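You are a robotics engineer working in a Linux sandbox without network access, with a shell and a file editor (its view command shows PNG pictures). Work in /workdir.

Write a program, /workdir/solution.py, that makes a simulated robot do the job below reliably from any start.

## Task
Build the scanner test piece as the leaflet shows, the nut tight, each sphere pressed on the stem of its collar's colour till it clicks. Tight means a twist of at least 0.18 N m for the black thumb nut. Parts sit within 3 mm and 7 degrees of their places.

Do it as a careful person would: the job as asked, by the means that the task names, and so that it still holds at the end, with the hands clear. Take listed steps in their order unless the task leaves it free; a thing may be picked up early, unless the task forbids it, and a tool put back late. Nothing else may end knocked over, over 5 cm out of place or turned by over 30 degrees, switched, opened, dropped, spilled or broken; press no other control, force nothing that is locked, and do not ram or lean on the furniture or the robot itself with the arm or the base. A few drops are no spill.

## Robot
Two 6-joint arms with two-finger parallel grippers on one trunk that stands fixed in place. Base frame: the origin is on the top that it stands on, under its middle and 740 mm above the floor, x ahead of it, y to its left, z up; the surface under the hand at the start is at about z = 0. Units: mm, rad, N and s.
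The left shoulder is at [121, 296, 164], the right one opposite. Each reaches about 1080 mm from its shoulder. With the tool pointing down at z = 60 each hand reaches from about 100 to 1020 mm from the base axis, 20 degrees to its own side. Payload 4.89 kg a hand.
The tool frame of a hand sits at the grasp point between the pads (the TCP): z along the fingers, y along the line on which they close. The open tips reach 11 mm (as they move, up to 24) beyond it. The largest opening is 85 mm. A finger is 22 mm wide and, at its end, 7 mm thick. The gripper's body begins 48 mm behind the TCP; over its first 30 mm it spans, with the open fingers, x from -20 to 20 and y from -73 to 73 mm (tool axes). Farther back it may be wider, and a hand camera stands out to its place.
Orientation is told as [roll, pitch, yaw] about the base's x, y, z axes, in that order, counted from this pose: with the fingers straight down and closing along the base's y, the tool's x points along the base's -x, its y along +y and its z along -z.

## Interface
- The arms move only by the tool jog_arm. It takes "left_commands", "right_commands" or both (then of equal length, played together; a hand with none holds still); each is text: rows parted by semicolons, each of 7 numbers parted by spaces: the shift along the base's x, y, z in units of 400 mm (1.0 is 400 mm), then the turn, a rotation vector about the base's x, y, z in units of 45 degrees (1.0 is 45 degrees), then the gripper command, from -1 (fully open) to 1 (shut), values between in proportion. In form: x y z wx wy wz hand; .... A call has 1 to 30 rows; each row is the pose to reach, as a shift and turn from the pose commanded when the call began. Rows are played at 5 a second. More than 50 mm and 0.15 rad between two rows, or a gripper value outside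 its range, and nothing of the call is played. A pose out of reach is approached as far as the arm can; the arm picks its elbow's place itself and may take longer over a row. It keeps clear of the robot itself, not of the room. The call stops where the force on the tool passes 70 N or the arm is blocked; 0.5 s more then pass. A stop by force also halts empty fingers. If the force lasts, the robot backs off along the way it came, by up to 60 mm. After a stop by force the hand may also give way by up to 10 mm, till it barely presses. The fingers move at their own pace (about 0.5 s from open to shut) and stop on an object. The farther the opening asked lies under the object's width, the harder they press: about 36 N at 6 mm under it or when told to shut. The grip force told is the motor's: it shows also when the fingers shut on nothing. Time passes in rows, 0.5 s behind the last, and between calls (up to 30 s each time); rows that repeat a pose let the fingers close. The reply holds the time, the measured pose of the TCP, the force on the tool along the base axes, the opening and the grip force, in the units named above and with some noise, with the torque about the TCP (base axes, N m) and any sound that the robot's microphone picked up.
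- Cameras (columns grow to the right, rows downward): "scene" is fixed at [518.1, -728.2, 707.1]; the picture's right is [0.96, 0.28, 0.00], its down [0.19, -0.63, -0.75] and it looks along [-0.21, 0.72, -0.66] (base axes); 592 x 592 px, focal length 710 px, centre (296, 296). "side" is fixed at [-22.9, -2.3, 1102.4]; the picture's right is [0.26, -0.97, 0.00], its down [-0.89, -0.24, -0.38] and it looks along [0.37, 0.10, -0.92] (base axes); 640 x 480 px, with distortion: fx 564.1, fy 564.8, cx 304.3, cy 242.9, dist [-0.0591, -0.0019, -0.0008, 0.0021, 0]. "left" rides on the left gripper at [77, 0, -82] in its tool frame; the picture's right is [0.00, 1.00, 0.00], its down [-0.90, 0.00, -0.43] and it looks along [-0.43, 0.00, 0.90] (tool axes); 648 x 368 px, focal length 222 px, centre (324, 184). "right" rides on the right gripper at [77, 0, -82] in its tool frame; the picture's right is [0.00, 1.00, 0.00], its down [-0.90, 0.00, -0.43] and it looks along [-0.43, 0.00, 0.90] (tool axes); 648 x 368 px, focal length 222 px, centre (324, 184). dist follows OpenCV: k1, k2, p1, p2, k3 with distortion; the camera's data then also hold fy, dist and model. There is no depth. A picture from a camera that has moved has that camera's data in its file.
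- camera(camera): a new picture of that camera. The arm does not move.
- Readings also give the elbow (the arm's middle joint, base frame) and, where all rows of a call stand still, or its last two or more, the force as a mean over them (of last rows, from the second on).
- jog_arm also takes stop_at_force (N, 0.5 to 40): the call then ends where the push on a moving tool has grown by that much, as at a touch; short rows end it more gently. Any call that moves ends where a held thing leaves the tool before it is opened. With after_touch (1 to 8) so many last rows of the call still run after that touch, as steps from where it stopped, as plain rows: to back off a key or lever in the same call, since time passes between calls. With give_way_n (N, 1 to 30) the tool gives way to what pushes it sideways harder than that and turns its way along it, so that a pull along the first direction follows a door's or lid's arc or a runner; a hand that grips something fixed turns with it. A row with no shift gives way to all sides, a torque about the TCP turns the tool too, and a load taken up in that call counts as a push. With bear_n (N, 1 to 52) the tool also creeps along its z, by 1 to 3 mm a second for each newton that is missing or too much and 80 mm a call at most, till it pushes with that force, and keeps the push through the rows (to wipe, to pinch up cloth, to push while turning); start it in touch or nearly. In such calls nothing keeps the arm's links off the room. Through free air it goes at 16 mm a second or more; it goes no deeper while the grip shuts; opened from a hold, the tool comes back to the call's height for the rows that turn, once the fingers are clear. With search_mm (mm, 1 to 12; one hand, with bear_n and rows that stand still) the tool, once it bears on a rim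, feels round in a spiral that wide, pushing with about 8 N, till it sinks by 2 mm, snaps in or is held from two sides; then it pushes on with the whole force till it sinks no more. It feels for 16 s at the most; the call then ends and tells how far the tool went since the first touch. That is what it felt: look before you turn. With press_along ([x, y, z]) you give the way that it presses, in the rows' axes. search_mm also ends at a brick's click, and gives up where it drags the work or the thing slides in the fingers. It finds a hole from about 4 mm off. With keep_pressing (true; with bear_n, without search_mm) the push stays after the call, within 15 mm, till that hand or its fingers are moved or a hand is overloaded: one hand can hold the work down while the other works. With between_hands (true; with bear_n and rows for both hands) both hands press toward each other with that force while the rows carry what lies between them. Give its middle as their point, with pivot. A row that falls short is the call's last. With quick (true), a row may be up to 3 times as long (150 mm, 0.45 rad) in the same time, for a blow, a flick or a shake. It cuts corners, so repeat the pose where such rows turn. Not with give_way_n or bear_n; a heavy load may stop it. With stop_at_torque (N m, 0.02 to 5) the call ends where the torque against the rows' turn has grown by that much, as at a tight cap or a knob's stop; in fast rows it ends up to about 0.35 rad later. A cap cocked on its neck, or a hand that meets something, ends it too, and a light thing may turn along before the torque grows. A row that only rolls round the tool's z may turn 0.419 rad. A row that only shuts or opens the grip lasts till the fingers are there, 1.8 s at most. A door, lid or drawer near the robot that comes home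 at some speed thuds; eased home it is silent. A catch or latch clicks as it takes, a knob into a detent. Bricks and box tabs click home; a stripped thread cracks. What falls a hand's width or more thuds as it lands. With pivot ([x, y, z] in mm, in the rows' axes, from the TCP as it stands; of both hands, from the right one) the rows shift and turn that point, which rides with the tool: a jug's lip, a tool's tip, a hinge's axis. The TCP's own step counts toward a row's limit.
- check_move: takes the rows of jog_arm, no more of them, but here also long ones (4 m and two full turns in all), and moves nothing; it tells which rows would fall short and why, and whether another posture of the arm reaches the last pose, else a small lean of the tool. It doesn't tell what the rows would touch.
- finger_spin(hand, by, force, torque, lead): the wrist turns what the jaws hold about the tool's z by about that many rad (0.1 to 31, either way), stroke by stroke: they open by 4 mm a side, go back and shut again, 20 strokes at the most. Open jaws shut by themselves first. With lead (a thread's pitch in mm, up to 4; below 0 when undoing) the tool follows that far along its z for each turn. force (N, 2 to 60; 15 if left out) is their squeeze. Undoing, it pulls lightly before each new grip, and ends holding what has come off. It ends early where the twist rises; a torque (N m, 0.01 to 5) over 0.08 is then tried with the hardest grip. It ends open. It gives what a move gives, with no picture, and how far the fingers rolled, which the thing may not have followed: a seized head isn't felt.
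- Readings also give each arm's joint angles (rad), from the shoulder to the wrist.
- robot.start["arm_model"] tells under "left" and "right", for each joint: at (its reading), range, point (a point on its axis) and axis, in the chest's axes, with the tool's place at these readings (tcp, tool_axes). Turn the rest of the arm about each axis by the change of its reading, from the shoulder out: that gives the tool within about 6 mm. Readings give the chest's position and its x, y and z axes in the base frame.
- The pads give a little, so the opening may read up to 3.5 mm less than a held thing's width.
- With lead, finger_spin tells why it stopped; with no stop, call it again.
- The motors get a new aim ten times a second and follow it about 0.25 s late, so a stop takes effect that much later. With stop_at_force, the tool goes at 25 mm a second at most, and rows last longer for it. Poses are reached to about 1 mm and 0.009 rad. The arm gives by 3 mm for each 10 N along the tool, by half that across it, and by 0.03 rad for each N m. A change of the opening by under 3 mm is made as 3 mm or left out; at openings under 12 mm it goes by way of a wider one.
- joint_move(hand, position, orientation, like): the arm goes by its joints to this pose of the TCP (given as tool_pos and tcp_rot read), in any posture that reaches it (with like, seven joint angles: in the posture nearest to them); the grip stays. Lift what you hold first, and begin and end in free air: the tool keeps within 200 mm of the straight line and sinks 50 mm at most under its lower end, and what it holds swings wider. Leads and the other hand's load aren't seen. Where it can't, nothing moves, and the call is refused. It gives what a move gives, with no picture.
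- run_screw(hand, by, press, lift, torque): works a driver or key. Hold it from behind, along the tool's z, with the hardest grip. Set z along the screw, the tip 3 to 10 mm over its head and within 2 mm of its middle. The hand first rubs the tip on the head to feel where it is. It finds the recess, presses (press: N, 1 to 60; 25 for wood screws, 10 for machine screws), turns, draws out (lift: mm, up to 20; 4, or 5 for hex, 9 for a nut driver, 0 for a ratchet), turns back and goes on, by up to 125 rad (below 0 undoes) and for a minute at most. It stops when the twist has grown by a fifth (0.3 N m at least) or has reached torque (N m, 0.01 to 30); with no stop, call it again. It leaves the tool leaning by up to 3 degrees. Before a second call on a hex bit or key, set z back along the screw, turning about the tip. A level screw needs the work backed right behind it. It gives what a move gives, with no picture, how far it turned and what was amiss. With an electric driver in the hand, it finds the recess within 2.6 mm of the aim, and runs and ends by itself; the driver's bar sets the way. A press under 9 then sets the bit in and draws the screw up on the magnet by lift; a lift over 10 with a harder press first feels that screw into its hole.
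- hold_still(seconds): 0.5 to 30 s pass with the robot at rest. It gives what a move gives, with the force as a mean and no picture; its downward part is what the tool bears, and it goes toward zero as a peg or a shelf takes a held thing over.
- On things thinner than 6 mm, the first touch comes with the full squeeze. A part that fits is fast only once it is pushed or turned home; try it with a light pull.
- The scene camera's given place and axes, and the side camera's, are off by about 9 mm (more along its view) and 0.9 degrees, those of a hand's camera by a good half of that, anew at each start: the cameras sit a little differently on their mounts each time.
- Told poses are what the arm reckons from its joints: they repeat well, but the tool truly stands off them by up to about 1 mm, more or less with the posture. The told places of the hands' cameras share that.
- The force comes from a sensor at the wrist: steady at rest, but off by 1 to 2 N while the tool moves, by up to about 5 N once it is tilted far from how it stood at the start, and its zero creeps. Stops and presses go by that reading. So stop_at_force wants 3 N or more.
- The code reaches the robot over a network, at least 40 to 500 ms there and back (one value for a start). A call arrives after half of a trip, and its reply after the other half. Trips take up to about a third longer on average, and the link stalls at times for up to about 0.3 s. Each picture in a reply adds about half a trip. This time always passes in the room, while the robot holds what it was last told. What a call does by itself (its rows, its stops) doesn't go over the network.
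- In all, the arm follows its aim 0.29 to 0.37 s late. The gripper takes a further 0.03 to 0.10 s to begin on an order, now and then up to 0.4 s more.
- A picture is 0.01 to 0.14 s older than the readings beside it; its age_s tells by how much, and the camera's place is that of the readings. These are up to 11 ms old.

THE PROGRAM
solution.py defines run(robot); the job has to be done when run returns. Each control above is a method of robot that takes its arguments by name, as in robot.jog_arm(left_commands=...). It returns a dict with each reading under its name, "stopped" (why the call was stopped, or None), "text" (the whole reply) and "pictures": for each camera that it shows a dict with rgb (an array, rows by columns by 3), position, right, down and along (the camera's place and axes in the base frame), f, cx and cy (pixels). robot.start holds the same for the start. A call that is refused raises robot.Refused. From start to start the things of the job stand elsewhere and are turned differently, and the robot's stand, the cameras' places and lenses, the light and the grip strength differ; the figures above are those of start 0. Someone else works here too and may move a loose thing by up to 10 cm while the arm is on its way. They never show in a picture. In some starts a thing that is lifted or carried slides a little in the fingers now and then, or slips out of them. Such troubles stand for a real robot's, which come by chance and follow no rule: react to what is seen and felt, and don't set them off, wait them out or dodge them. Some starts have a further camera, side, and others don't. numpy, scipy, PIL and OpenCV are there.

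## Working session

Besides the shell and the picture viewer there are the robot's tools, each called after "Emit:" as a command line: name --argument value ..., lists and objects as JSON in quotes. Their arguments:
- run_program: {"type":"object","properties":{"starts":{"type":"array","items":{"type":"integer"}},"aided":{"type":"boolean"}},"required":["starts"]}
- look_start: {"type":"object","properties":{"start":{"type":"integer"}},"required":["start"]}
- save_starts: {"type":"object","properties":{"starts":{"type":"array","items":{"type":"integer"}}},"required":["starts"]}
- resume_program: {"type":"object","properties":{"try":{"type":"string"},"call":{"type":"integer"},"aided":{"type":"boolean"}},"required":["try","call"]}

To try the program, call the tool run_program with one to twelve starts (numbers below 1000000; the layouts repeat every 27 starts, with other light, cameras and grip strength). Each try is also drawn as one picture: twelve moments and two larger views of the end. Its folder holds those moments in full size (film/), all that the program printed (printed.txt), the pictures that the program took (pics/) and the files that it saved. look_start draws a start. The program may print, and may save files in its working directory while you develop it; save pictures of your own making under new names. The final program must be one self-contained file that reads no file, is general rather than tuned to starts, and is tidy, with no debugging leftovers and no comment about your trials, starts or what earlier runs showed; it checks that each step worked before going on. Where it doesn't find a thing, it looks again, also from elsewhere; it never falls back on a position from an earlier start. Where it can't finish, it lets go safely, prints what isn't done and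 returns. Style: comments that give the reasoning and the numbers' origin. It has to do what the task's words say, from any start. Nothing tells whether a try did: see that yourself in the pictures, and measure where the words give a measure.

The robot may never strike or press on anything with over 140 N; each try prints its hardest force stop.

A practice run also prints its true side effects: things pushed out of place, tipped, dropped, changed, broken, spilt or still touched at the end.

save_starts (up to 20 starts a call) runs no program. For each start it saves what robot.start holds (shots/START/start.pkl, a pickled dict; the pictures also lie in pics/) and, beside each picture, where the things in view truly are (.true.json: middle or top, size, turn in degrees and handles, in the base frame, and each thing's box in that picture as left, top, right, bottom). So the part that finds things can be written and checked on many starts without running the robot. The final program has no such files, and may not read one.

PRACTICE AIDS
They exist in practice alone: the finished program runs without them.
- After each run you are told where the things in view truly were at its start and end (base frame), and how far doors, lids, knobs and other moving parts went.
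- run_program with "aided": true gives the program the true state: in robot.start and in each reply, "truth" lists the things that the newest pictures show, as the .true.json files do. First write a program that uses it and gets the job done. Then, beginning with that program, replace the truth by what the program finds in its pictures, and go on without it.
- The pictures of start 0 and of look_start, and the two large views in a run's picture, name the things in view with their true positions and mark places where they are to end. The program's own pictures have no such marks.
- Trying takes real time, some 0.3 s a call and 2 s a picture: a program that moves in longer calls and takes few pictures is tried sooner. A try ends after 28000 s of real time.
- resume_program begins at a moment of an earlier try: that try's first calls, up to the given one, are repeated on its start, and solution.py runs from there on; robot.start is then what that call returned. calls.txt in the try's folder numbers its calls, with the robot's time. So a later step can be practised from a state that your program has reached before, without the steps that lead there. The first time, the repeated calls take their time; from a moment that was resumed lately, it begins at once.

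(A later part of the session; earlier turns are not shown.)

```bash
cd /workdir && sed -n 1,330p src/60_job.py
```

```text
# ------------------------------------------------------- moving and looking

SIDES = {'left': 1, 'right': -1}
PARK = (340, 430, 300)        # where the left hand waits; the right one mirrors it
PARK_AHEAD = (530, 290, 300)  # or here, to let the other hand reach in close to this arm's foot
# Where the left camera surveys from, as x, y, z, yaw and pitch; the right one mirrors it.
# They show the base from all round and at several rolls, as the calibration needs.
SURVEY = [(330, 400, 290, 0, 0), (330, 350, 280, 45, 0), (330, 130, 290, 0, 0), (330, -20, 270, -90, 0),
          (280, 60, 270, 90, 10), (210, 170, 290, 0, 25), (250, 390, 290, 0, 25), (400, 350, 280, -45, 25)]
SEARCH_SPOTS = flat_grid((150, 320, 480), (-480, -300, -110, 110, 300, 480), 15).reshape(-1, 3)
# The least likeness of a true part; look-alikes stay about a fifth under it.
LIKE = {'plate': 0.52, 'nut': 0.4, 'cone': 0.45, 'stem': 0.4, 'sphere': 0.3}
FAINT = 0.6   # this share of it will do where the part is expected, or is yet to be seen close up


class Scene:
    """The things on the table, and how the hands go and look for them."""

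    def __init__(self, robot):
        self.robot = robot
        self.arms = {hand: Arm(robot, hand) for hand in SIDES}
        self.room = Room(self.arms)
        self.base, self.parts = make_base(), make_parts()
        self.boards = [make_board(False), make_board(True)]

    @property
    def things(self):
        return [thing for thing in self.room.things if thing.pose is not None]

    @property
    def placed_parts(self):
        return [part for part in self.parts if part.pose is not None]

    def park(self, arm, spot=PARK):
        pose = frame(DOWN, np.multiply(spot, (1, SIDES[arm.hand], 1)))
        if length(arm.aim[:3, 3] - pose[:3, 3]) > 10:
            self.room.go(arm, pose)

    def take_turn(self, arm):
        """Only one arm works at a time; the other waits out of its way."""
        self.park(self.room.other(arm))
        return arm

    def arms_for(self, place):
        """The arm on that side first."""
        return sorted(self.arms.values(), key=lambda arm: -SIDES[arm.hand] * place[1])

    def snap(self, arm):
        picture = self.robot.camera(camera=arm.hand)['pictures'][arm.hand]
        return View(arm, picture, links(arm.hand, arm.joints)[1][:5] + self.room.other(arm).rods() + TRUNK)

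    def look(self, target, back=85, arm=None, **wishes):
        """A picture of the target from the best place that this arm, or either, gets to."""
        for arm in [arm] if arm else self.arms_for(target):
            for pose in itertools.islice(lookouts(self.room, self.take_turn(arm), target, back, **wishes), 3):
                with contextlib.suppress(Trouble):
                    self.room.go(arm, pose)
                    return self.snap(arm)
        raise Trouble('no place to look from')

    def close_ups(self, part):
        views, axis = [], part.pose[:3, 2] if part.kind in ('stem', 'sphere') else None
        for _ in range(2):
            views.append(self.look(part.place, earlier=views, axis=axis, skip=(part,)))
        return views

    def mind_unseen(self):
        """Keeps the arms above any part whose place is not known."""
        heights = [BOARD_TOP + np.ptp(part.skin[:, 2]) + 8 for part in self.parts if part.pose is None]
        self.room.unseen = Thing('unseen', [Block(250, 700, 0, max(heights), at=(450, 0))], np.eye(4)) if heights else None

    def survey(self):
        """Calibrates both hand cameras, and finds the room and all that is in it."""
        # Till they are seen, the walls and the leaflet are taken to be as near as they can be.
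        leaflet = make_leaflet(360)
        leaflet.pose = shift(425 * X) @ LEAFLET_LEAN
        self.room.walls, self.room.things = np.array([645.0, 580.0]), [leaflet]
        self.mind_unseen()
        for arm in self.arms.values():
            arm.line(shift(max(320 - arm.aim[2, 3], 0) * Z) @ arm.aim, in_air=True)
        views = []
        for hand, side in SIDES.items():
            arm = self.take_turn(self.arms[hand])
            for x, y, z, yaw, pitch in SURVEY:
                rotation = turn(np.radians(side * yaw) * Z) @ turn(np.radians(pitch) * Y) @ DOWN
                self.room.go(arm, frame(rotation, (x, side * y, z) - rotation @ CAMERA[:3, 3]), 85)
                views.append(self.snap(arm))
            arm.cast = colour_cast(views[-len(SURVEY):])
        for view in views:
            view.develop()
        rough = find_base(views)
        for arm in self.arms.values():
            self.base.pose = calibrate([view for view in views if view.arm is arm], rough)
        self.room.walls, leaflet = find_walls(views), make_leaflet()
        leaflet.pose = find_leaflet(views, self.room.walls[0])
        for board, side in zip(self.boards, (-1, 1)):
            board.pose = find_board(board, views, side)
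        self.room.things = [self.base, leaflet, *self.boards, *self.parts]
        for part in self.parts:
            part.last_seen = self.boards[part.kind in ('stem', 'sphere')].place
            self.recognise(part, views, LIKE[part.kind])
        for part in self.parts:
            if part.pose is None:
                self.inspect(part, views)
        self.mind_unseen()

    def recognise(self, part, views, least, rejected=()):
        """Tries the spots that hint at the part, and takes the best if it is alike enough."""
        part.pose, matches = None, [(least, None)]
        known = [thing for thing in self.things if thing not in (self.base, *self.boards)]
        for spot in clues(part, views, self.base, known)[:8]:
            score, pose = match(part, spot, views, self.base, self.things)
            # One close look may have been aimed badly, but hardly two.
            if sum(length(apply(pose, part.middle) - place) < 25 for place in rejected) < 2:
                matches.append((score, pose))
                if score > 1.15 * LIKE[part.kind]:
                    break
        part.pose = max(matches, key=lambda pair: pair[0])[1]
        note('recognise', part.name, np.round([m[0] for m in matches[1:]], 2), part.pose is not None and where(part))  #dev

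    def inspect(self, part, older=()):
        """Measures the part's pose in two close-ups, and returns them.

        If it is not where it was, it is looked for: there first, then farther and farther off.
        """
        views, rejected, doubtful = [], [], [(0.75 * LIKE[part.kind], None, None)]
        near = (part.last_seen if part.pose is None else part.place) * (1, 1, 0) + 15 * Z
        spots = [near, near, *sorted(SEARCH_SPOTS, key=lambda spot: length(spot - near))]
        while spots and len(rejected) < 10:
            if part.pose is None and (views or older):
                self.recognise(part, [*older, *views], FAINT * LIKE[part.kind], rejected)
            self.mind_unseen()
            if part.pose is None:
                older = ()   # they may show it where it no longer is
                with contextlib.suppress(Trouble):
                    views.append(self.look(spots.pop(0), 150, earlier=views[-1:]))
                continue
            close, part.last_seen = self.close_ups(part), part.place
            pose = fit(part, part.pose, close, others=self.things)
            score, part.pose = max((likeness(part, pose, close, self.things)[0], pose),
                                   match(part, apply(part.pose, part.marked.middle), close, self.base, self.things),
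                                   key=lambda pair: pair[0])
            note('inspect', part.name, score, where(part), part.place - part.last_seen); keep('inspect', part, close)  #dev
            if score > LIKE[part.kind]:
                return close
            rejected.append(part.last_seen)
            doubtful.append((score, part.pose, close))
            views, part.pose = views + close, None
        # With nothing better anywhere, a near miss is the part in a poor light.
        _, part.pose, close = max(doubtful, key=lambda entry: entry[0])
        self.mind_unseen()
        if close is None:
            raise Trouble(f'the {part.name} was not found')
        return close

    def base_from(self, view, guess=None):
        """The base's pose in this picture, if enough dots show. The base and its load are noted there."""
        seen = base_in(view, self.base.pose if guess is None else guess, self.placed_parts)
        if seen is not None:
            pose = level(*seen[:2, 3], 0, yaw_of(seen))
            for part in self.parts:
                if part.seated:
                    part.pose = pose @ inverse(self.base.pose) @ part.pose
            self.base.pose = pose
        return seen

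    def locate_base(self, arm):
        """Looks at the base from above, and for it if it has been moved."""
        views = []
        for _ in range(4):
            views.append(self.look(self.base.place, 150, arm, earlier=views, skip=(self.base, *self.parts)))
            if self.base_from(views[-1]) is not None:
                return
            if len(views) > 1 and self.base_from(views[-1], find_base(views)) is not None:
                self.base_from(views[-1])
                return
        raise Trouble('the base was not found')


# ----------------------------------------------------------------- the job

THREAD_PITCH, THREAD_LENGTH = 1.25, 7.5   # M8; the nut drops on the stud to this far over its seat
NUT_TWIST = 0.28                          # N m; half as much again as is asked for
SEATED = 3.5    # mm over the seat; the errors of picture and arm stay under it, and a rim is twice as high
ATTEMPTS = 10   # for each part


class Job(Scene):
    """Takes each part from where it lies to its seat."""

    def holder(self):
        return next((arm for arm in self.arms.values() if arm.load), None)

    def plan_grasp(self, part):
        """The arm and its hold; failing one that can seat the part, one that can bring it into the open."""
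        for goal, spot in ((self.base.pose @ part.seat, PARK), (None, PARK), (None, PARK_AHEAD)):
            for arm in self.arms_for(part.place):
                with contextlib.suppress(Trouble):
                    self.park(self.room.other(arm), spot)
                    _, held, tool, opening = choose_hold(self.room, arm, part, goal)
                    if held is not None:
                        return arm, held, tool, opening
        raise Trouble(f'no hand can get at the {part.name}')

    def fetch(self, part):
        """Takes the part in a hand, and returns that arm."""
        views = self.inspect(part)
        arm, held, tool, opening = self.plan_grasp(part)
        part.shunned.append(tool)   # should it come to another try, that is made otherwise
        self.room.go(arm, tool @ shift(-APPROACH * Z), opening)
        # The last picture counts most: it shares the arm's error with the grasp.
        view, grasp = self.snap(arm), inverse(part.pose) @ tool
        pose = fit(part, part.pose, views + [view], others=self.things, reaches=(2, 1.2, 1))
        pose = fit(part, pose, [view], (0.6, 0.6, 0.6, 0, 0, 0), others=self.things, reaches=(1.5, 1))
        score = likeness(part, pose, [view], self.things)[0]
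        note('pregrasp', part.name, score, apply(pose, part.middle) - part.place, np.degrees(angle(pose[:3, 2], part.pose[:3, 2]))); keep('pregrasp', part, [view], pose)  #dev
        if score < FAINT * LIKE[part.kind]:
            raise Trouble(f'the {part.name} is no longer where it was')
        part.pose, tool = pose, pose @ grasp
        if self.reach(arm, tool):
            arm.fingers(0)
        note('shut', arm.gap, arm.tool[:3, 3] - tool[:3, 3], arm.force)  #dev
        if arm.opening or not arm.grips(part):
            self.let_go(arm, opening)
            raise Trouble(f'the fingers missed the {part.name}')
        # The fingers centre it between them, whatever the picture said.
        arm.load, arm.taken_at = (part, shift((inverse(arm.tool) @ tool)[:3, 3] * (1, 0, 1)) @ held), tool
        if not self.reach(arm, shift(LIFT * Z) @ arm.aim, 12) and arm.grips(part):
            self.let_go(arm, opening)
            raise Trouble(f'the {part.name} is stuck')
        return arm

    @staticmethod
    def reach(arm, pose, force=6):
        """Straight to a pose, stopping at a touch; whether it got there. A brush may stop it once."""
        for _ in range(2):
            arm.line(pose, step=5, stop_at_force=force)
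            if length(arm.tool[:3, 3] - pose[:3, 3]) < 2.5:
                return True
        return False

    @staticmethod
    def let_go(arm, opening):
        arm.play([arm.tool])   # takes the strain off first, or the hand would spring
        arm.fingers(opening)
        arm.load = None
        arm.line(arm.aim @ shift(-APPROACH * Z), step=15, rest=1)

    def set_aside(self, arm):
        """Puts the held part down in the open, lying as it did when it was taken."""
        part, held = arm.load
        lowest = min((points @ arm.taken_at[2, :3]).min() for points in
                     (apply(held, part.skin), np.vstack(pad_corners(part.width)) + 2 * Z))
        turns = turn(np.arange(12)[:, None] * np.pi / 6 * Z) @ arm.taken_at[:3, :3]
        for spot in free_spots(self.room, part)[:40]:
            poses = frame(turns, spot - lowest * Z - turns @ apply(held, part.middle) * (1, 1, 0)) @ held
            _, tool, opening = Stances(self.room, arm, part, poses, held, LIFT).best()
            if tool is not None:
                break
        else:
            raise Trouble(f'there is no room to put the {part.name} down')
        self.room.go(arm, shift(LIFT * Z) @ tool)
        arm.line(shift(-3 * Z) @ tool, step=3, stop_at_force=4)
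        part.pose = arm.tool @ held
        note('aside', part.name, where(part), arm.tool[:3, 3] - tool[:3, 3])  #dev
        self.let_go(arm, opening)

    def measure_load(self, view):
        """Fits the held part's pose in the fingers; returns how far it has slid or pivoted there."""
        arm, (part, held) = view.arm, view.arm.load
        was = view.tool @ held
        anchor = view.tool @ shift(apply(held, part.grip_point))
        # Flat pads leave a ball free to roll any way, all else only about their line.
        loose = 0.1 if part.kind == 'sphere' else 0.01
        span = np.arange(-12, 12.1, 2)
        slides = flat_grid(span, span, 0).reshape(-1, 3) @ view.tool[:3, (0, 2, 1)].T
        guesses = []
        for pivot in np.radians(np.arange(-32, 33, 8)):
            pose = anchor @ frame(turn(pivot * Y)) @ inverse(anchor) @ was
            scores = likeness(part, pose, [view], offsets=slides) * (1 - 0.008 * length(slides) - 0.2 * abs(pivot))
            guesses.append((scores.max(), shift(slides[np.argmax(scores)]) @ pose))
        poses = [fit(part, pose, [view], (1, 0.5, 1, loose, 0.05, loose), pose @ inverse(was) @ anchor, reaches=(3, 2, 1.2, 1, 1))
                 for pose in (was, max(guesses, key=lambda pair: pair[0])[1])]
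        scores = [likeness(part, pose, [view])[0] for pose in poses]
        part.pose = poses[int(scores[1] > 1.25 * scores[0])]
        change = inverse(anchor) @ part.pose @ inverse(was) @ anchor  #dev
        note('in hand', part.name, max(scores), np.array(scores), change[:3, 3], np.degrees(turn_vector(change[:3, :3]))); keep('hand', part, [view])  #dev
        if max(scores) < FAINT * LIKE[part.kind]:
            raise Awkward(f'the {part.name} could not be made out in the fingers')
        arm.load = part, inverse(view.tool) @ part.pose
        return length(apply(part.pose, part.skin) - apply(was, part.skin)).max()

    def seat_from(self, view, part):
        """The seat as this picture has it, or None where it shows too little."""
        base = self.base_from(view)
        if part.kind != 'sphere':
            return None if base is None else base @ part.seat
        # A stem leans a little in its socket, so a sphere is aimed at the stem itself.
        stem = next(other for other in self.parts if other.kind == 'stem' and other.colour == part.colour)
        upright = (self.base.pose if base is None else base) @ stem.seat
        pose = fit(stem, upright, [view], (0.4, 0.4, 0.2, 0.012, 0.012, 0), upright, self.things, (3, 2, 1.2, 1))
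        score, seat = likeness(stem, pose, [view], self.things)[0], inverse(stem.seat) @ part.seat
        note('stem', base is not None, score, (pose @ seat - upright @ seat)[:3, 3]); keep('stem', stem, [view], pose)  #dev
        if score > FAINT * LIKE['stem']:
            return pose @ seat
        return None if base is None else base @ part.seat

    def hover(self, arm):
        """Brings the held part over its seat; returns the tool's pose with it seated, and the opening."""
        part, located = arm.load[0], False
        rise = part.entry + HOVER
        for _ in range(5):
            seat = self.base.pose @ part.seat
            _, tool, opening = Stances(self.room, arm, part, spun(part, seat), arm.load[1], rise).best()
            if tool is None or not arm.grips(part):
                break
            self.room.go(arm, shift(rise * Z) @ tool)
            view = self.snap(arm)
            if self.measure_load(view) > 5:
                continue   # the hand has to stand otherwise
            seen = self.seat_from(view, part)
            if seen is not None or located:
                return aligned(part, part.pose, seat if seen is None else seen) @ inverse(arm.load[1]), opening
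            self.locate_base(arm)
            located = True
        raise Awkward(f'the {part.name} cannot be set in as it is held')

    def deliver(self, arm):
```

```bash
cd /workdir && sed -n 331,800p src/60_job.py
```

```text
        """Carries the held part to its seat, sets it in and lets go."""
        part, snaps = arm.load[0], arm.snaps
        tool, opening = self.hover(arm)
        part.shunned.append(tool)
        play = shift((THREAD_LENGTH if part.kind == 'nut' else 0) * Z)
        arm.line(shift((part.entry + 4) * Z) @ tool, step=10)
        if not self.lower(arm, play @ tool):
            # It bears on a rim: let the hand feel round for the hole.
            reply = arm.play([arm.aim] * 2, bear_n=8, search_mm=4, press_along=[0, 0, -1])
            note('search', arm.tool[:3, 3] - tool[:3, 3], arm.force, [l for l in reply['text'].splitlines() if not l.startswith(('left_', 'right_', 'time', 'chest'))])  #dev
            if not self.lower(arm, play @ tool):
                arm.line(shift((tool[2, 3] + part.entry + HOVER - arm.aim[2, 3]) * Z) @ arm.aim, step=10)
                raise Trouble(f'the {part.name} did not go on')
        if part.kind == 'sphere' and arm.snaps == snaps:
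            self.press(arm, (16, 24))   # more than that, and the ball slides in the fingers
        part.pose = play @ aligned(part, part.pose, self.base.pose @ part.seat)
        self.let_go(arm, opening)
        self.confirm(part, arm)
        part.shunned.clear()
        part.done = arm.snaps > snaps if part.kind == 'sphere' else part.kind != 'nut'

    @staticmethod
    def lower(arm, tool):
        """Lowers the hand till it bears on something; whether that is at the height of this pose."""
        for force in (5, 5, 7, 9):
            reply = arm.line(shift((tool[2, 3] - 3 - arm.aim[2, 3]) * Z) @ arm.aim, step=2, stop_at_force=force)
            note('lower', force, arm.tool[:3, 3] - tool[:3, 3], arm.force, bool(reply['stopped']))  #dev
            if not arm.grips(arm.load[0]):
                raise Trouble(f'the {arm.load[0].name} came out of the fingers')
            if arm.tool[2, 3] - tool[2, 3] < (2.5 if force == 5 else SEATED):
                return True
            arm.play([arm.tool])   # goes along with a chamfer's push to the side
        return False

    @staticmethod
    def press(arm, forces):
        """Pushes straight down, harder and harder, till a snap is heard."""
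        snaps = arm.snaps
        for force in forces:
            # The arm gives 0.3 mm for each N; 3 mm more are for the snap and for slack.
            reply = arm.line(shift(-(0.3 * force + 3) * Z) @ arm.tool, step=1, rest=1, stop_at_force=force)
            note('press', force, arm.tool[:3, 3], arm.force, arm.snaps - snaps, bool(reply['stopped']))  #dev
            if arm.snaps > snaps:
                return True
        return False

    def sits(self, part, views):
        """Whether the pictures show the part where it is meant to be."""
        pose = fit(part, part.pose, views, (0.7, 0.7, 2, 0.02, 0.02, 0.02), others=self.things, reaches=(3, 2, 1.2))
        score = likeness(part, pose, views, self.things)[0]
        note('set', part.name, score, apply(pose, part.middle) - part.place); keep('set', part, views, pose)  #dev
        return score > FAINT * LIKE[part.kind] and length(apply(pose, part.middle) - part.place) < SEATED

    def confirm(self, part, arm):
        part.seated = self.sits(part, [self.snap(arm)]) or self.sits(part, self.close_ups(part))
        if not part.seated:
            raise Trouble(f'the {part.name} is not on its seat')

    def stand_over(self, part, beyond_tips, opening=None):
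        """Brings a hand upright over a seated part; returns the arm, its pose to work from, and the opening."""
        held = frame(DOWN, (tip_reach(part.width if opening is None else opening) + beyond_tips) * Z) @ shift(-part.grip_point)
        for arm in sorted(self.arms.values(), key=lambda arm: length(arm.tool[:3, 3] - part.place)):
            stances = Stances(self.room, self.take_turn(arm), part, spun(part, part.pose), held, 0)
            stances.cost += np.nan_to_num(abs(stances.joints[:, 5]))   # leaves the wrist room for its strokes
            _, tool, wide = stances.best()
            if tool is not None:
                grasp = inverse(part.pose) @ tool
                self.room.go(arm, tool @ shift(-APPROACH * Z), wide if opening is None else opening)
                if self.base_from(self.snap(arm)) is None:
                    self.locate_base(arm)
                    self.room.go(arm, part.pose @ grasp @ shift(-APPROACH * Z))
                return arm, part.pose @ grasp, arm.opening
        raise Trouble(f'no hand can stand over the {part.name}')

    def tighten(self, nut):
        """Spins the nut down its stud till the twist rises to what is asked."""
        arm, tool, opening = self.stand_over(nut, -9)
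        tight, lowest = False, (self.base.pose @ nut.seat @ inverse(nut.pose) @ tool)[2, 3] - 3
        if self.reach(arm, tool):
            # The hand follows the thread down, so a nut that only spins ends this too.
            for _ in range(8):
                reply = arm.call(self.robot.finger_spin, hand=arm.hand, by=31, lead=THREAD_PITCH, torque=NUT_TWIST)
                note('spin', reply['stopped'], reply['fingers rolled'], arm.tool[:3, 3] - tool[:3, 3], arm.force)  #dev
                tight = 'torque asked for' in (reply['stopped'] or '')
                if reply['stopped'] or arm.tool[2, 3] < lowest:
                    break
            arm.aim = arm.tool.copy()
            nut.pose = shift(max(arm.tool[2, 3] - lowest - 3, 0) * Z) @ self.base.pose @ nut.seat
        self.let_go(arm, opening)
        if not tight:
            raise Trouble('the nut is not tight yet')
        nut.pose = self.base.pose @ nut.seat
        self.confirm(nut, arm)
        nut.done = True

    def push_home(self, sphere):
        """Presses on top of the ball with the shut fingertips."""
        arm, tool, _ = self.stand_over(sphere, sphere.width / 2, 0)
        arm.line(shift(-3 * Z) @ tool, step=3, stop_at_force=5)
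        clicked = self.press(arm, (18, 26, 36))   # push fits take 30 N at the most
        self.let_go(arm, 0)
        self.confirm(sphere, arm)
        if not clicked:
            raise Trouble(f'the {sphere.name} did not click')
        sphere.done = True

    def build(self, part):
        """Works on one part till it is done, going on from wherever a step left it."""
        awkward = False
        for _ in range(ATTEMPTS):
            try:
                arm = self.holder()
                if arm and arm.gap < 3:
                    print(f'The {part.name} slipped out of the fingers.')
                    part.last_seen, part.pose, arm.load = arm.tool[:3, 3], None, None
                elif arm and awkward:
                    self.set_aside(arm)
                awkward = False
                if not part.seated:
                    self.deliver(self.holder() or self.fetch(part))
                if not part.done:
                    (self.tighten if part.kind == 'nut' else self.push_home)(part)
                return
            except Trouble as trouble:
                print(f'Once more: {trouble}.')
                note('TROUBLE', trouble)  #dev
                awkward = awkward or isinstance(trouble, Awkward)
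        raise Trouble(f'the {part.name} could not be fitted')

    def stand_clear(self):
        """Puts down what is still held, and takes both hands away."""
        arm = self.holder()
        if arm and arm.gap >= 3:
            with contextlib.suppress(Trouble):
                self.set_aside(arm)
        for arm in sorted(self.arms.values(), key=lambda arm: arm.tool[2, 3]):
            with contextlib.suppress(Trouble):
                self.park(arm)


def run(robot):
    robot = _Logged(robot)  #dev
    job = Job(robot)
    try:
        job.survey()
        for part in job.parts:
            job.build(part)
    except Trouble as trouble:
        print(f'Stopped: {trouble}.')
    job.stand_clear()
    undone = [part.name for part in job.parts if not part.done]
    print(f'Not done: {", ".join(undone)}.' if undone else 'The test piece is built.')
```

```bash
cd /workdir && cat src/40_vision.py
```

```text
# ---------------------------------------------------------------- pictures

# The hand camera in the tool frame: the picture's right, down and line of sight.
CAMERA = frame(np.c_[Y, (-0.9026, 0, -0.4305), (-0.4305, 0, 0.9026)], (77, 0, -82))
TABLE_GREEN = np.array([0.748, 1.0, 0.929])   # the table's colour under white light
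HUES = {RED: (-20, 12), ORANGE: (12, 35), YELLOW: (35, 70), GREEN: (105, 160), BLUE: (195, 245)}
# The mix of red, green and blue that sets each colour off from grey and from the table.
TINTS = {RED: (1, -0.5, -0.5), ORANGE: (1, -0.2, -0.8), YELLOW: (0.6, 0.4, -1), GREEN: (-0.2, 1, -0.8),
         BLUE: (-0.2, -0.8, 1), DARK: (-0.2, -0.4, -0.3)}


def sample(image, pixels, nearest=False, outside=0):
    """The image at pixel places of any shape."""
    flat = np.reshape(pixels, (-1, 2)).astype(np.float32)
    rows = np.resize(flat, (len(flat) // 1024 + 1, 1024, 2))   # remap wants under 32767 a side
    values = cv2.remap(image, rows, None, cv2.INTER_NEAREST if nearest else cv2.INTER_LINEAR,
                       borderValue=outside)
    return values.reshape(rows.size // 2, -1)[:len(flat)].reshape(np.shape(pixels)[:-1] + image.shape[2:])


def flat_grid(xs, ys, z):
    return np.stack(np.broadcast_arrays(np.asarray(xs, float)[None], np.asarray(ys, float)[:, None], z), -1)


class View:
    """A hand camera's picture, balanced to white, with a colour label for each pixel."""

    def __init__(self, arm, picture, rods):
        self.arm, self.gap, self.rods, self.rgb = arm, arm.gap, rods, picture['rgb']
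        # The camera is placed from the tool's reading, so that the error of this
        # reading drops out of a short move to what the picture shows.
        self.tool = arm.tool.copy()
        self.told = self.tool @ CAMERA
        self.focal, self.centre = picture['f'], np.array([picture['cx'], picture['cy']]) - 0.5
        self.develop()

    def develop(self):
        """Applies what is known so far of the camera's mount and colour cast."""
        self.pose = self.told @ self.arm.mount
        self.place, self.world = self.pose[:3, 3], inverse(self.pose)
        self.image = cv2.GaussianBlur((self.rgb / self.arm.cast).astype(np.float32), (0, 0), 0.6)
        hue, saturation, value = cv2.split(cv2.cvtColor(self.image, cv2.COLOR_RGB2HSV))
        self.labels = np.where((saturation < 0.13) & (value > 95), LIGHT, OTHER).astype(np.uint8)
        self.labels[(value < 95) & (saturation * value < 22)] = DARK
        self.labels[(abs(hue - 165) < 25) & (abs(saturation - 0.3) < 0.15) & (value > 50)] = TABLE
        for label, (low, high) in HUES.items():
            self.labels[((hue - low) % 360 < high - low) & (saturation > 0.48) & (saturation * value > 20)] = label
        self.slopes = [cv2.Sobel(self.image, -1, dx, 1 - dx, scale=1 / 8) for dx in (1, 0)]
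        # How far the camera sees at each pixel before the robot itself is in the way.
        centres, radii = rod_balls(self.rods)
        hand = hand_balls(self.gap)
        hand = hand[(hand[:, 2] > -95) & (hand[:, 0] < 30)]   # the rest is beside the lens
        centres = np.vstack([centres[0], apply(self.tool, hand[:, :3])])
        radii = np.r_[radii + 18, hand[:, 3] + 1]   # the arms' feet flare out
        ranges, shell = length(centres - self.place), Ball(1.08, 0).skin()   # a hull as large as the unit ball
        self.sight = np.full(self.labels.shape, 1e4, np.float32)
        for k in np.argsort(-ranges):
            self.paint(self.sight, centres[k] + radii[k] * shell, ranges[k])

    def project(self, points):
        local = apply(self.world, points)
        ahead = local[..., 2:]
        return np.where(ahead > 5, self.focal * local[..., :2] / np.maximum(ahead, 5) + self.centre, -9999.0)

    def paint(self, image, points, value):
        """Fills the convex hull of the points."""
        pixels = self.project(points)
        pixels = pixels[pixels[:, 0] > -9999]
        if len(pixels) > 2:
            cv2.fillConvexPoly(image, cv2.convexHull(np.rint(pixels).astype(np.int32)), value)

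    def without(self, things, grow=2.0):
        """The labels with the robot and these things blanked out."""
        labels = np.where(self.sight < 1e4, HIDDEN, self.labels).astype(np.uint8)
        for thing in things:
            for piece in thing.pieces:
                skin = piece.skin()
                self.paint(labels, apply(thing.pose, skin + grow * np.sign(np.round(skin - piece.middle, 3))), HIDDEN)
        return labels

    def label_at(self, points, labels=None):
        pixels = self.project(points)
        found = sample(self.labels if labels is None else labels, pixels, True, HIDDEN)
        return np.where(length(points - self.place) > sample(self.sight, pixels, True), HIDDEN, found)


def colour_cast(views):
    """The camera's tint, from the table, which fills much of these pictures."""
    rgb = np.vstack([view.rgb[::4, ::4].reshape(-1, 3) for view in views]) + 1.0
    ratios = rgb / rgb[:, 1:2]
    table = (rgb[:, 1] > 90) & (abs(ratios - TABLE_GREEN).max(1) < 0.12)
    if table.mean() < 0.05:
        raise Trouble('the table was not seen')
    return np.median(ratios[table], 0) / TABLE_GREEN


# ----------------------------------------------------- the room and the base

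CELL = 2.5   # of the plan views, mm
PLAN_X, PLAN_Y = np.arange(0, 900, CELL), np.arange(-750, 950, CELL)


def plan_view(views, z):
    """For each label, the share of the views that show it at each cell of a level plane."""
    seen = np.array([view.label_at(flat_grid(PLAN_X, PLAN_Y, z)) for view in views])
    count = np.sum(seen != HIDDEN, 0)
    return [(np.sum(seen == label, 0) / np.maximum(count, 1)).astype(np.float32) for label in range(HIDDEN)]


def best_rectangle(inside, outside, half, yaws, where, rim=10):
    """The pose at which a rectangle holds most of one map, and a rim round it most of another."""
    best = (-np.inf, None)
    size = [int(round(h / CELL)) * 2 + 1 for h in half]
    for yaw in yaws:
        # Turn the maps, so that the rectangle is upright and its sums are box filters.
        pose = level(*np.mean(where, 1), 0, yaw)
        reach = np.arange(-(r := length(np.ptp(where, axis=1)) / 2 + max(half) + rim), r, CELL)
        grid = apply(pose, flat_grid(reach, reach, 0))
        cells = (grid[..., :2] - (PLAN_X[0], PLAN_Y[0])) / CELL

        def band(values, wide, narrow):
            sums = [cv2.boxFilter(values, -1, (size[0] + 2 * n, size[1] + 2 * n), normalize=False) for n in (wide, narrow)]
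            areas = [(size[0] + 2 * n) * (size[1] + 2 * n) for n in (wide, narrow)]
            return (sums[0] - sums[1]) / (areas[0] - areas[1])

        cells_wide = int(rim / CELL)
        inner = sample(inside, cells)
        score = (band(inner, 0, -cells_wide) + band(sample(outside, cells), cells_wide, 0)
                 + cv2.blur(inner, size) / 2)
        score[np.any((grid[..., :2] < np.min(where, 1)) | (grid[..., :2] > np.max(where, 1)), -1)] = -np.inf
        at = np.unravel_index(np.argmax(score), score.shape)
        if score[at] > best[0]:
            best = (score[at], level(*grid[at], yaw))
    return best


def dots_seen(view, base_pose, radius, labels=None):
    """The white dots found within so many mm of where the base's pose puts them, as (numbers, pixels)."""
    step, half = 0.5, 7.0
    near, far = np.arange(-half, half + 0.1, step), np.arange(-half - radius, half + radius + 0.1, step)
    disc = np.clip(0.5 + (3 - length(flat_grid(near, near, 0))) / 1.2, 0, 1).astype(np.float32)
    numbers, pixels = [], []
    for number, dot in enumerate(DOTS):
        patch = sample(view.image, view.project(apply(base_pose, dot + flat_grid(far, far, 0)))).min(2)
        match = cv2.matchTemplate(patch, disc, cv2.TM_CCOEFF_NORMED)
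        row, column = np.unravel_index(np.argmax(match[1:-1, 1:-1]), np.subtract(match.shape, 2)) + np.array([1, 1])
        # The peak's place between the cells, from a parabola through its neighbours.
        peak = [at + (a - c) / (2 * min(a - 2 * b + c, -1e-6)) for at, (a, b, c) in
                ((column, match[row, column - 1:column + 2]), (row, match[row - 1:row + 2, column]))]
        point = apply(base_pose, dot + (*(step * np.array(peak) - radius), 0))
        if (match[row, column] > 0.85 and np.ptp(patch[row:row + len(near), column:column + len(near)]) > 40
                and np.all(view.label_at(point + 4 * around(4), labels) != HIDDEN)):
            numbers.append(number)
            pixels.append(view.project(point))
    return np.array(numbers, int), np.reshape(pixels, (-1, 2))


def nudge(values):
    return frame(turn(values[3:]), values[:3])


def calibrate(views, base_pose):
    """Fits the base's pose and this hand's camera mount to the dots in its views; returns the pose."""
    arm = views[0].arm
    for radius in (16, 6, 2.5):
        seen = [dots_seen(view, base_pose, radius) for view in views]
        if sum(len(numbers) >= 3 for numbers, _ in seen) < 3:
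            raise Trouble('too few of the dots on the base were seen')

        def misses(x):
            pose, rows = base_pose @ level(*x[6:8], 0, x[8]), [x[:6] / (10, 10, 10, 0.02, 0.02, 0.02) * 0.3]
            for view, (numbers, pixels) in zip(views, seen):
                local = apply(inverse(view.told @ nudge(x[:6])) @ pose, DOTS[numbers])
                rows.append((view.focal * local[:, :2] / local[:, 2:] + view.centre - pixels).ravel())
            return np.concatenate(rows)

        start = np.r_[arm.mount[:3, 3], turn_vector(arm.mount[:3, :3]), 0, 0, 0]
        x = least_squares(misses, start, loss='soft_l1', f_scale=0.3, x_scale='jac').x
        arm.mount = nudge(x[:6])
        note('calibrate', arm.hand, x, np.std(misses(x)[6:]), len(misses(x)) // 2 - 3)  #dev
        base_pose = base_pose @ level(*x[6:8], 0, x[8])
        for view in views:
            view.develop()
    return base_pose


def base_in(view, base_pose, things):
    """The base's pose as this one picture has it, and so free of the arm's error in this posture."""
    numbers, pixels = dots_seen(view, base_pose, 5, view.without(things))
    if len(numbers) < 2:
        return None

    def misses(x):
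        seen = view.project(apply(base_pose @ nudge(x), DOTS[numbers]))
        return np.r_[(seen - pixels).ravel(), 0.25 * x / (1.5, 1.5, 0.6, 0.002, 0.002, 0.01)]

    result = least_squares(misses, np.zeros(6), loss='soft_l1', f_scale=0.4, x_scale='jac')
    note('base_in', numbers, result.x[:3], np.degrees(result.x[3:]), np.abs(result.fun[:-6]).max())  #dev
    return base_pose @ nudge(result.x) if np.median(np.abs(result.fun[:-6])) < 0.6 else None


def find_base(views):
    """The base's pose to a few mm: a dark slab, turned so that the rings have their colours."""
    shares = plan_view(views, BASE_TOP)
    _, pose = best_rectangle(shares[DARK], 1 - shares[DARK] - shares[OTHER], (130, 80), np.radians(range(0, 180, 3)),
                             ((100, 520), (-260, 260)))

    def rings(pose):
        near = flat_grid(np.arange(-22, 23, 2), np.arange(-22, 23, 2), 0)
        return sum(sample(shares[colour], (apply(pose, near + (*at, 0))[..., :2] - (PLAN_X[0], PLAN_Y[0])) / CELL).sum()
                   for colour, at, _, _ in COLOURS.values())

    return max((pose, pose @ level(0, 0, 0, np.pi)), key=rings)


def find_walls(views):
    """x of the wall ahead and y of the one to the left: where the table ends."""
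    table = cv2.erode((plan_view(views, 0.0)[TABLE] > 0.5).astype(np.uint8), np.ones((3, 3)))
    return np.array([cells[np.flatnonzero(table.sum(axis) > 12)[-1]] + CELL for axis, cells in enumerate((PLAN_X, PLAN_Y))])


def find_leaflet(views, wall):
    """Its pose, from the straight edge along which it meets the table."""
    table = plan_view(views, 0.0)[TABLE]
    _, pose = best_rectangle(1 - table, table, (20, 210), np.radians(np.arange(-10, 10.1, 0.5)),
                             ((380, wall - 100), (-300, 300)))
    return pose @ shift(-20 * X) @ LEAFLET_LEAN


def find_board(board, views, side):
    shares = plan_view(views, BOARD_TOP)
    _, pose = best_rectangle(shares[LIGHT], shares[TABLE], (130, 115), np.radians(range(-30, 31, 2)),
                             ((150, 480), (side * 80, side * 520)))
    return fit(board, pose, views, (20, 20, 0, 0, 0, 0.2), reaches=(6, 4, 2, 2))


# ------------------------------------------------- fitting shapes to edges

def in_sight(points, eye, distance, steps):
    """Which points the eye sees, past whatever the distance function stands for."""
    probes = points[:, None] + unit(eye - points)[:, None] * steps[:, None]
    return distance(probes.reshape(-1, 3), 1.0).reshape(len(points), len(steps)).min(1) > -0.3


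class Edges:
    """The edges that a thing at a pose shows in a view: points, their normals in the picture, weights."""

    def __init__(self, thing, pose, view, others=()):
        eye, rows = apply(inverse(pose), view.place), []
        for piece in thing.pieces:
            points, ways, outline = piece.edges(eye)
            rows.append(np.c_[points, ways, np.where(outline, 1, 0.5)])
        rows = np.vstack(rows)
        if len(thing.pieces) > 1:
            rows = rows[in_sight(rows[:, :3], eye, thing.local_distance, np.arange(0.9, 7, 0.5) ** 2)]
        line = along(apply(pose, thing.middle), view.place, 10)
        for other in others:
            if other is not thing and other.distance(line, 200).min() < thing.reach:
                rows = rows[in_sight(apply(pose, rows[:, :3]), view.place, other.distance, np.arange(1, 220, 4))]
        self.view, self.points, self.weights = view, apply(pose, rows[:, :3]), rows[:, 6]
        ways = unit(view.project(self.points + 0.1 * rows[:, 3:6] @ pose[:3, :3].T) - view.project(self.points))
        self.normals = ways[:, ::-1] * (1, -1)
        # To either side of each edge, is the thing's own colour due?
        across = 1.6 * self.normals @ view.pose[:3, :2].T
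        self.sides = np.stack([self.points + across, self.points - across])
        self.due = coloured(thing, eye, apply(inverse(pose), self.sides.reshape(-1, 3))).reshape(2, -1)
        self.tints = np.outer(self.due[0] * 1.0 - self.due[1], TINTS.get(thing.colour, (0, 0, 0))).astype(np.float32)

    def contrast(self, pixels):
        """How sharply the picture changes across each edge, less its change along it.

        Where the thing's colour ends, only that colour counts, so that shadows do not mislead.
        """
        right, down = (sample(slope, pixels) for slope in self.view.slopes)
        u, v = self.normals.T[..., None].astype(np.float32)
        across, lengthwise = right * u + down * v, right * v - down * u
        tinted = np.sum(across * self.tints, -1) - np.abs(np.sum(lengthwise * self.tints, -1))
        return np.maximum(np.where(self.tints.any(1), 2 * tinted, length(across) - length(lengthwise)), 0)


def coloured(thing, eye, points):
    """Whether the eye first meets a piece of the thing's own colour on its way to each point."""
    depth, own = np.full(len(points), np.inf), np.zeros(len(points), bool)
    if thing.colour in TINTS:
        probes = (points[:, None] + unit(points - eye)[:, None] * np.arange(-30, 31, 1.5)[:, None]).reshape(-1, 3)
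        for piece in thing.pieces:
            if not isinstance(piece, Hole):
                inside = piece.distance(probes).reshape(len(points), 41) < 0
                first = np.where(inside.any(1), np.argmax(inside, 1), np.inf)
                own, depth = np.where(first < depth, piece.colour == thing.colour, own), np.minimum(first, depth)
    return own


def sureness(strength):
    """From 0 to 1. Grain makes about 2 grey levels a pixel, a faint edge about 8."""
    return strength / (strength + 8)


def likeness(part, pose, views, others=(), offsets=np.zeros((1, 3))):
    """From 0 to 1, how well the pictures show the part at this pose, for each offset from it."""
    edge, edge_count, agreed, disputed = np.zeros((4, len(offsets)))
    for view in views:
        edges = Edges(part, pose, view, others)
        points = edges.points + offsets[:, None]
        seen = edges.weights * (view.label_at(points) != HIDDEN)
        edge += np.sum(seen * sureness(edges.contrast(view.project(points))), 1)
        edge_count += seen.sum(1)
        labels = view.label_at(edges.sides + offsets[:, None, None])
        agreed += np.sum(edges.due & (labels == part.colour), (1, 2))
        disputed += np.sum((edges.due != (labels == part.colour)) & (labels != HIDDEN), (1, 2))
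    colour = (agreed + 2) / (agreed + disputed / 2 + 4) if part.colour else 1
    return edge / (edge_count + 8) * colour


def fit(thing, pose, views, spread=(10, 10, 10, 0.5, 0.5, 0.5), anchor=None, others=(), reaches=(4, 3, 2, 1.2, 1)):
    """Moves the pose till the thing's edges lie on edges in the pictures.

    spread: how far it is expected to be off, along and about the anchor's axes.
    reaches: how many mm each round looks to either side for an edge.
    """
    anchor = shift(apply(pose, thing.middle)) if anchor is None else anchor
    start, x, prior = pose, np.zeros(6), np.diag(1 / np.maximum(spread, 1e-5) ** 2)
    for reach in reaches:
        slopes, misses, weights = [np.zeros((0, 6))], [[]], [[]]
        for view in views:
            edges = Edges(thing, pose, view, others)
            points, normals, local = edges.points, edges.normals, apply(view.world, edges.points)
            scale = view.focal / max(length(apply(pose, thing.middle) - view.place), 50)   # pixels a mm
            window = max(reach * scale, 1.5) + 0.5
            offsets = along(-window, window, 0.5)
            profile = edges.contrast(view.project(points) + offsets[:, None, None] * normals).T
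            left, middle, right = profile[:, :-2], profile[:, 1:-1], profile[:, 2:]
            merit = sureness(middle) * (middle > left) * (middle >= right) * np.exp(-0.7 * (offsets[1:-1] / window) ** 2)
            at = np.arange(len(points)), np.argmax(merit, 1)
            between = (left[at] - right[at]) / (2 * np.minimum(left[at] - 2 * middle[at] + right[at], -1e-6))
            miss = offsets[1:-1][at[1]] + np.clip(between, -0.5, 0.5) * (offsets[1] - offsets[0])
            depth = np.maximum(local[:, 2:], 5)
            push = view.focal / depth * np.c_[normals, -np.sum(normals * local[:, :2], 1) / depth[:, 0]] @ view.pose[:3, :3].T
            lever = points - anchor[:3, 3] - anchor[:3, :3] @ x[:3]
            slopes.append(np.c_[push @ anchor[:3, :3], np.cross(lever, push) @ anchor[:3, :3]] / scale)
            misses.append(miss / scale)
            weights.append(edges.weights * merit[at] ** 2 * (view.label_at(points) != HIDDEN) * scale ** 2)
        slopes, misses, weights = np.vstack(slopes), np.concatenate(misses), np.concatenate(weights)
        step = np.zeros(6)
        for tolerance in reach * np.array([1.0, 0.6, 0.4, 0.3]):
            # Neighbouring points share their errors, so each is trusted to a pixel only.
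            trust = weights / (1 + ((misses - slopes @ step) / tolerance) ** 2) ** 2
            step = np.linalg.solve(slopes.T * trust @ slopes + prior, slopes.T * trust @ misses - prior @ x)
        x = np.r_[x[:3] + step[:3], turn_vector(turn(step[3:]) @ turn(x[3:]))]
        pose = anchor @ nudge(x) @ inverse(anchor) @ start
    return pose


# ------------------------------------------------------------ finding parts

def resting_turns(part):
    """The ways the part may lie: flat, or propped on a board's edge, or on its side."""
    if part.kind == 'plate':
        return [turn(yaw * Z) for yaw in np.radians(np.arange(0, 90, 9))]
    tilts = {'nut': {20: 6, 43: 10, 90: 8}, 'cone': {18: 8, 110: 12}, 'stem': {90: 24},
             'sphere': {40: 8, 73: 14, 102: 12}}[part.kind]
    return [np.eye(3)] + [turn(np.radians(tilt) * axis) for tilt, count in tilts.items() for axis in around(count)]


def clues(part, views, base, known):
    """Spots where the part's colour, or a plate's hole, shows in several views; the best first."""
    spots = []
    # A dropped part may lie on the base; but that is as dark as the nut.
    known = [*known, base if part.colour == DARK else make_fittings(base.pose)]
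    for z in {'stem': (40.0, 10.0), 'sphere': (14.0,)}.get(part.kind, (17.0,)):
        grid = flat_grid(PLAN_X[:300], PLAN_Y, 10.0)
        on_base = base.distance(grid.reshape(-1, 3), 1.0).reshape(grid.shape[:2]) < 0
        grid[..., 2] = z + on_base * (BASE_TOP - BOARD_TOP / 2)
        votes, count = np.zeros((2, *grid.shape[:2]), np.float32)
        for view in views:
            pixels = view.project(grid)
            labels = view.label_at(grid, view.without(known))
            near = (length(grid - view.place) < 1.8 * view.place[2]) & (labels != HIDDEN)
            if part.kind == 'plate':
                # The hole is darker than every point of a ring on the plate's top.
                grey = cv2.GaussianBlur(sample(view.image, pixels).min(2) * near, (0, 0), 0.8)
                ring = np.zeros((11, 11), np.uint8)
                cv2.circle(ring, (5, 5), 5, 1)
                vote = np.clip((cv2.erode(grey, ring) - grey) / 60, 0, 1)
            else:
                vote = cv2.blur((labels == part.colour).astype(np.float32), (7, 7))
            votes += vote * near
            count += near
        votes = cv2.GaussianBlur(votes / (count + 1), (0, 0), 1.2)
        peaks = (votes == cv2.dilate(votes, np.ones((13, 13)))) & (votes > 0.004)
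        spots += zip(votes[peaks], grid[peaks])
    return [spot for _, spot in sorted(spots, key=lambda pair: -pair[0])]


def best_views(views, spot, count=4):
    showing = [view for view in views if np.mean(view.label_at(spot + 12 * around(6)) != HIDDEN) > 0.6]
    return sorted(showing, key=lambda view: length(view.place - spot))[:count]


def match(part, spot, views, base, others):
    """The part's best pose near a spot, and its likeness."""
    views = best_views(views, spot)
    span = np.arange(-15, 15.1, 2.5) if part.kind == 'sphere' else np.arange(-8, 8.1, 2)
    floors = (0.0, BOARD_TOP, BASE_TOP) if base.distance(spot[None] * (1, 1, 0))[0] < 12 else (0.0, BOARD_TOP)
    offsets = np.vstack([flat_grid(span, span, floor).reshape(-1, 3) for floor in floors])
    guesses = []
    for rotation in resting_turns(part):
        pose = frame(rotation, (*(spot - rotation @ part.marked.middle)[:2], -(part.skin @ rotation[2]).min()))
        scores = likeness(part, pose, views, offsets=offsets)
        guesses.append((scores.max(), shift(offsets[np.argmax(scores)]) @ pose))
    poses = [fit(part, pose, views, others=others) for _, pose in sorted(guesses, key=lambda pair: -pair[0])[:3]]
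    return max(((likeness(part, pose, views, others)[0], pose) for pose in poses), key=lambda pair: pair[0])
```

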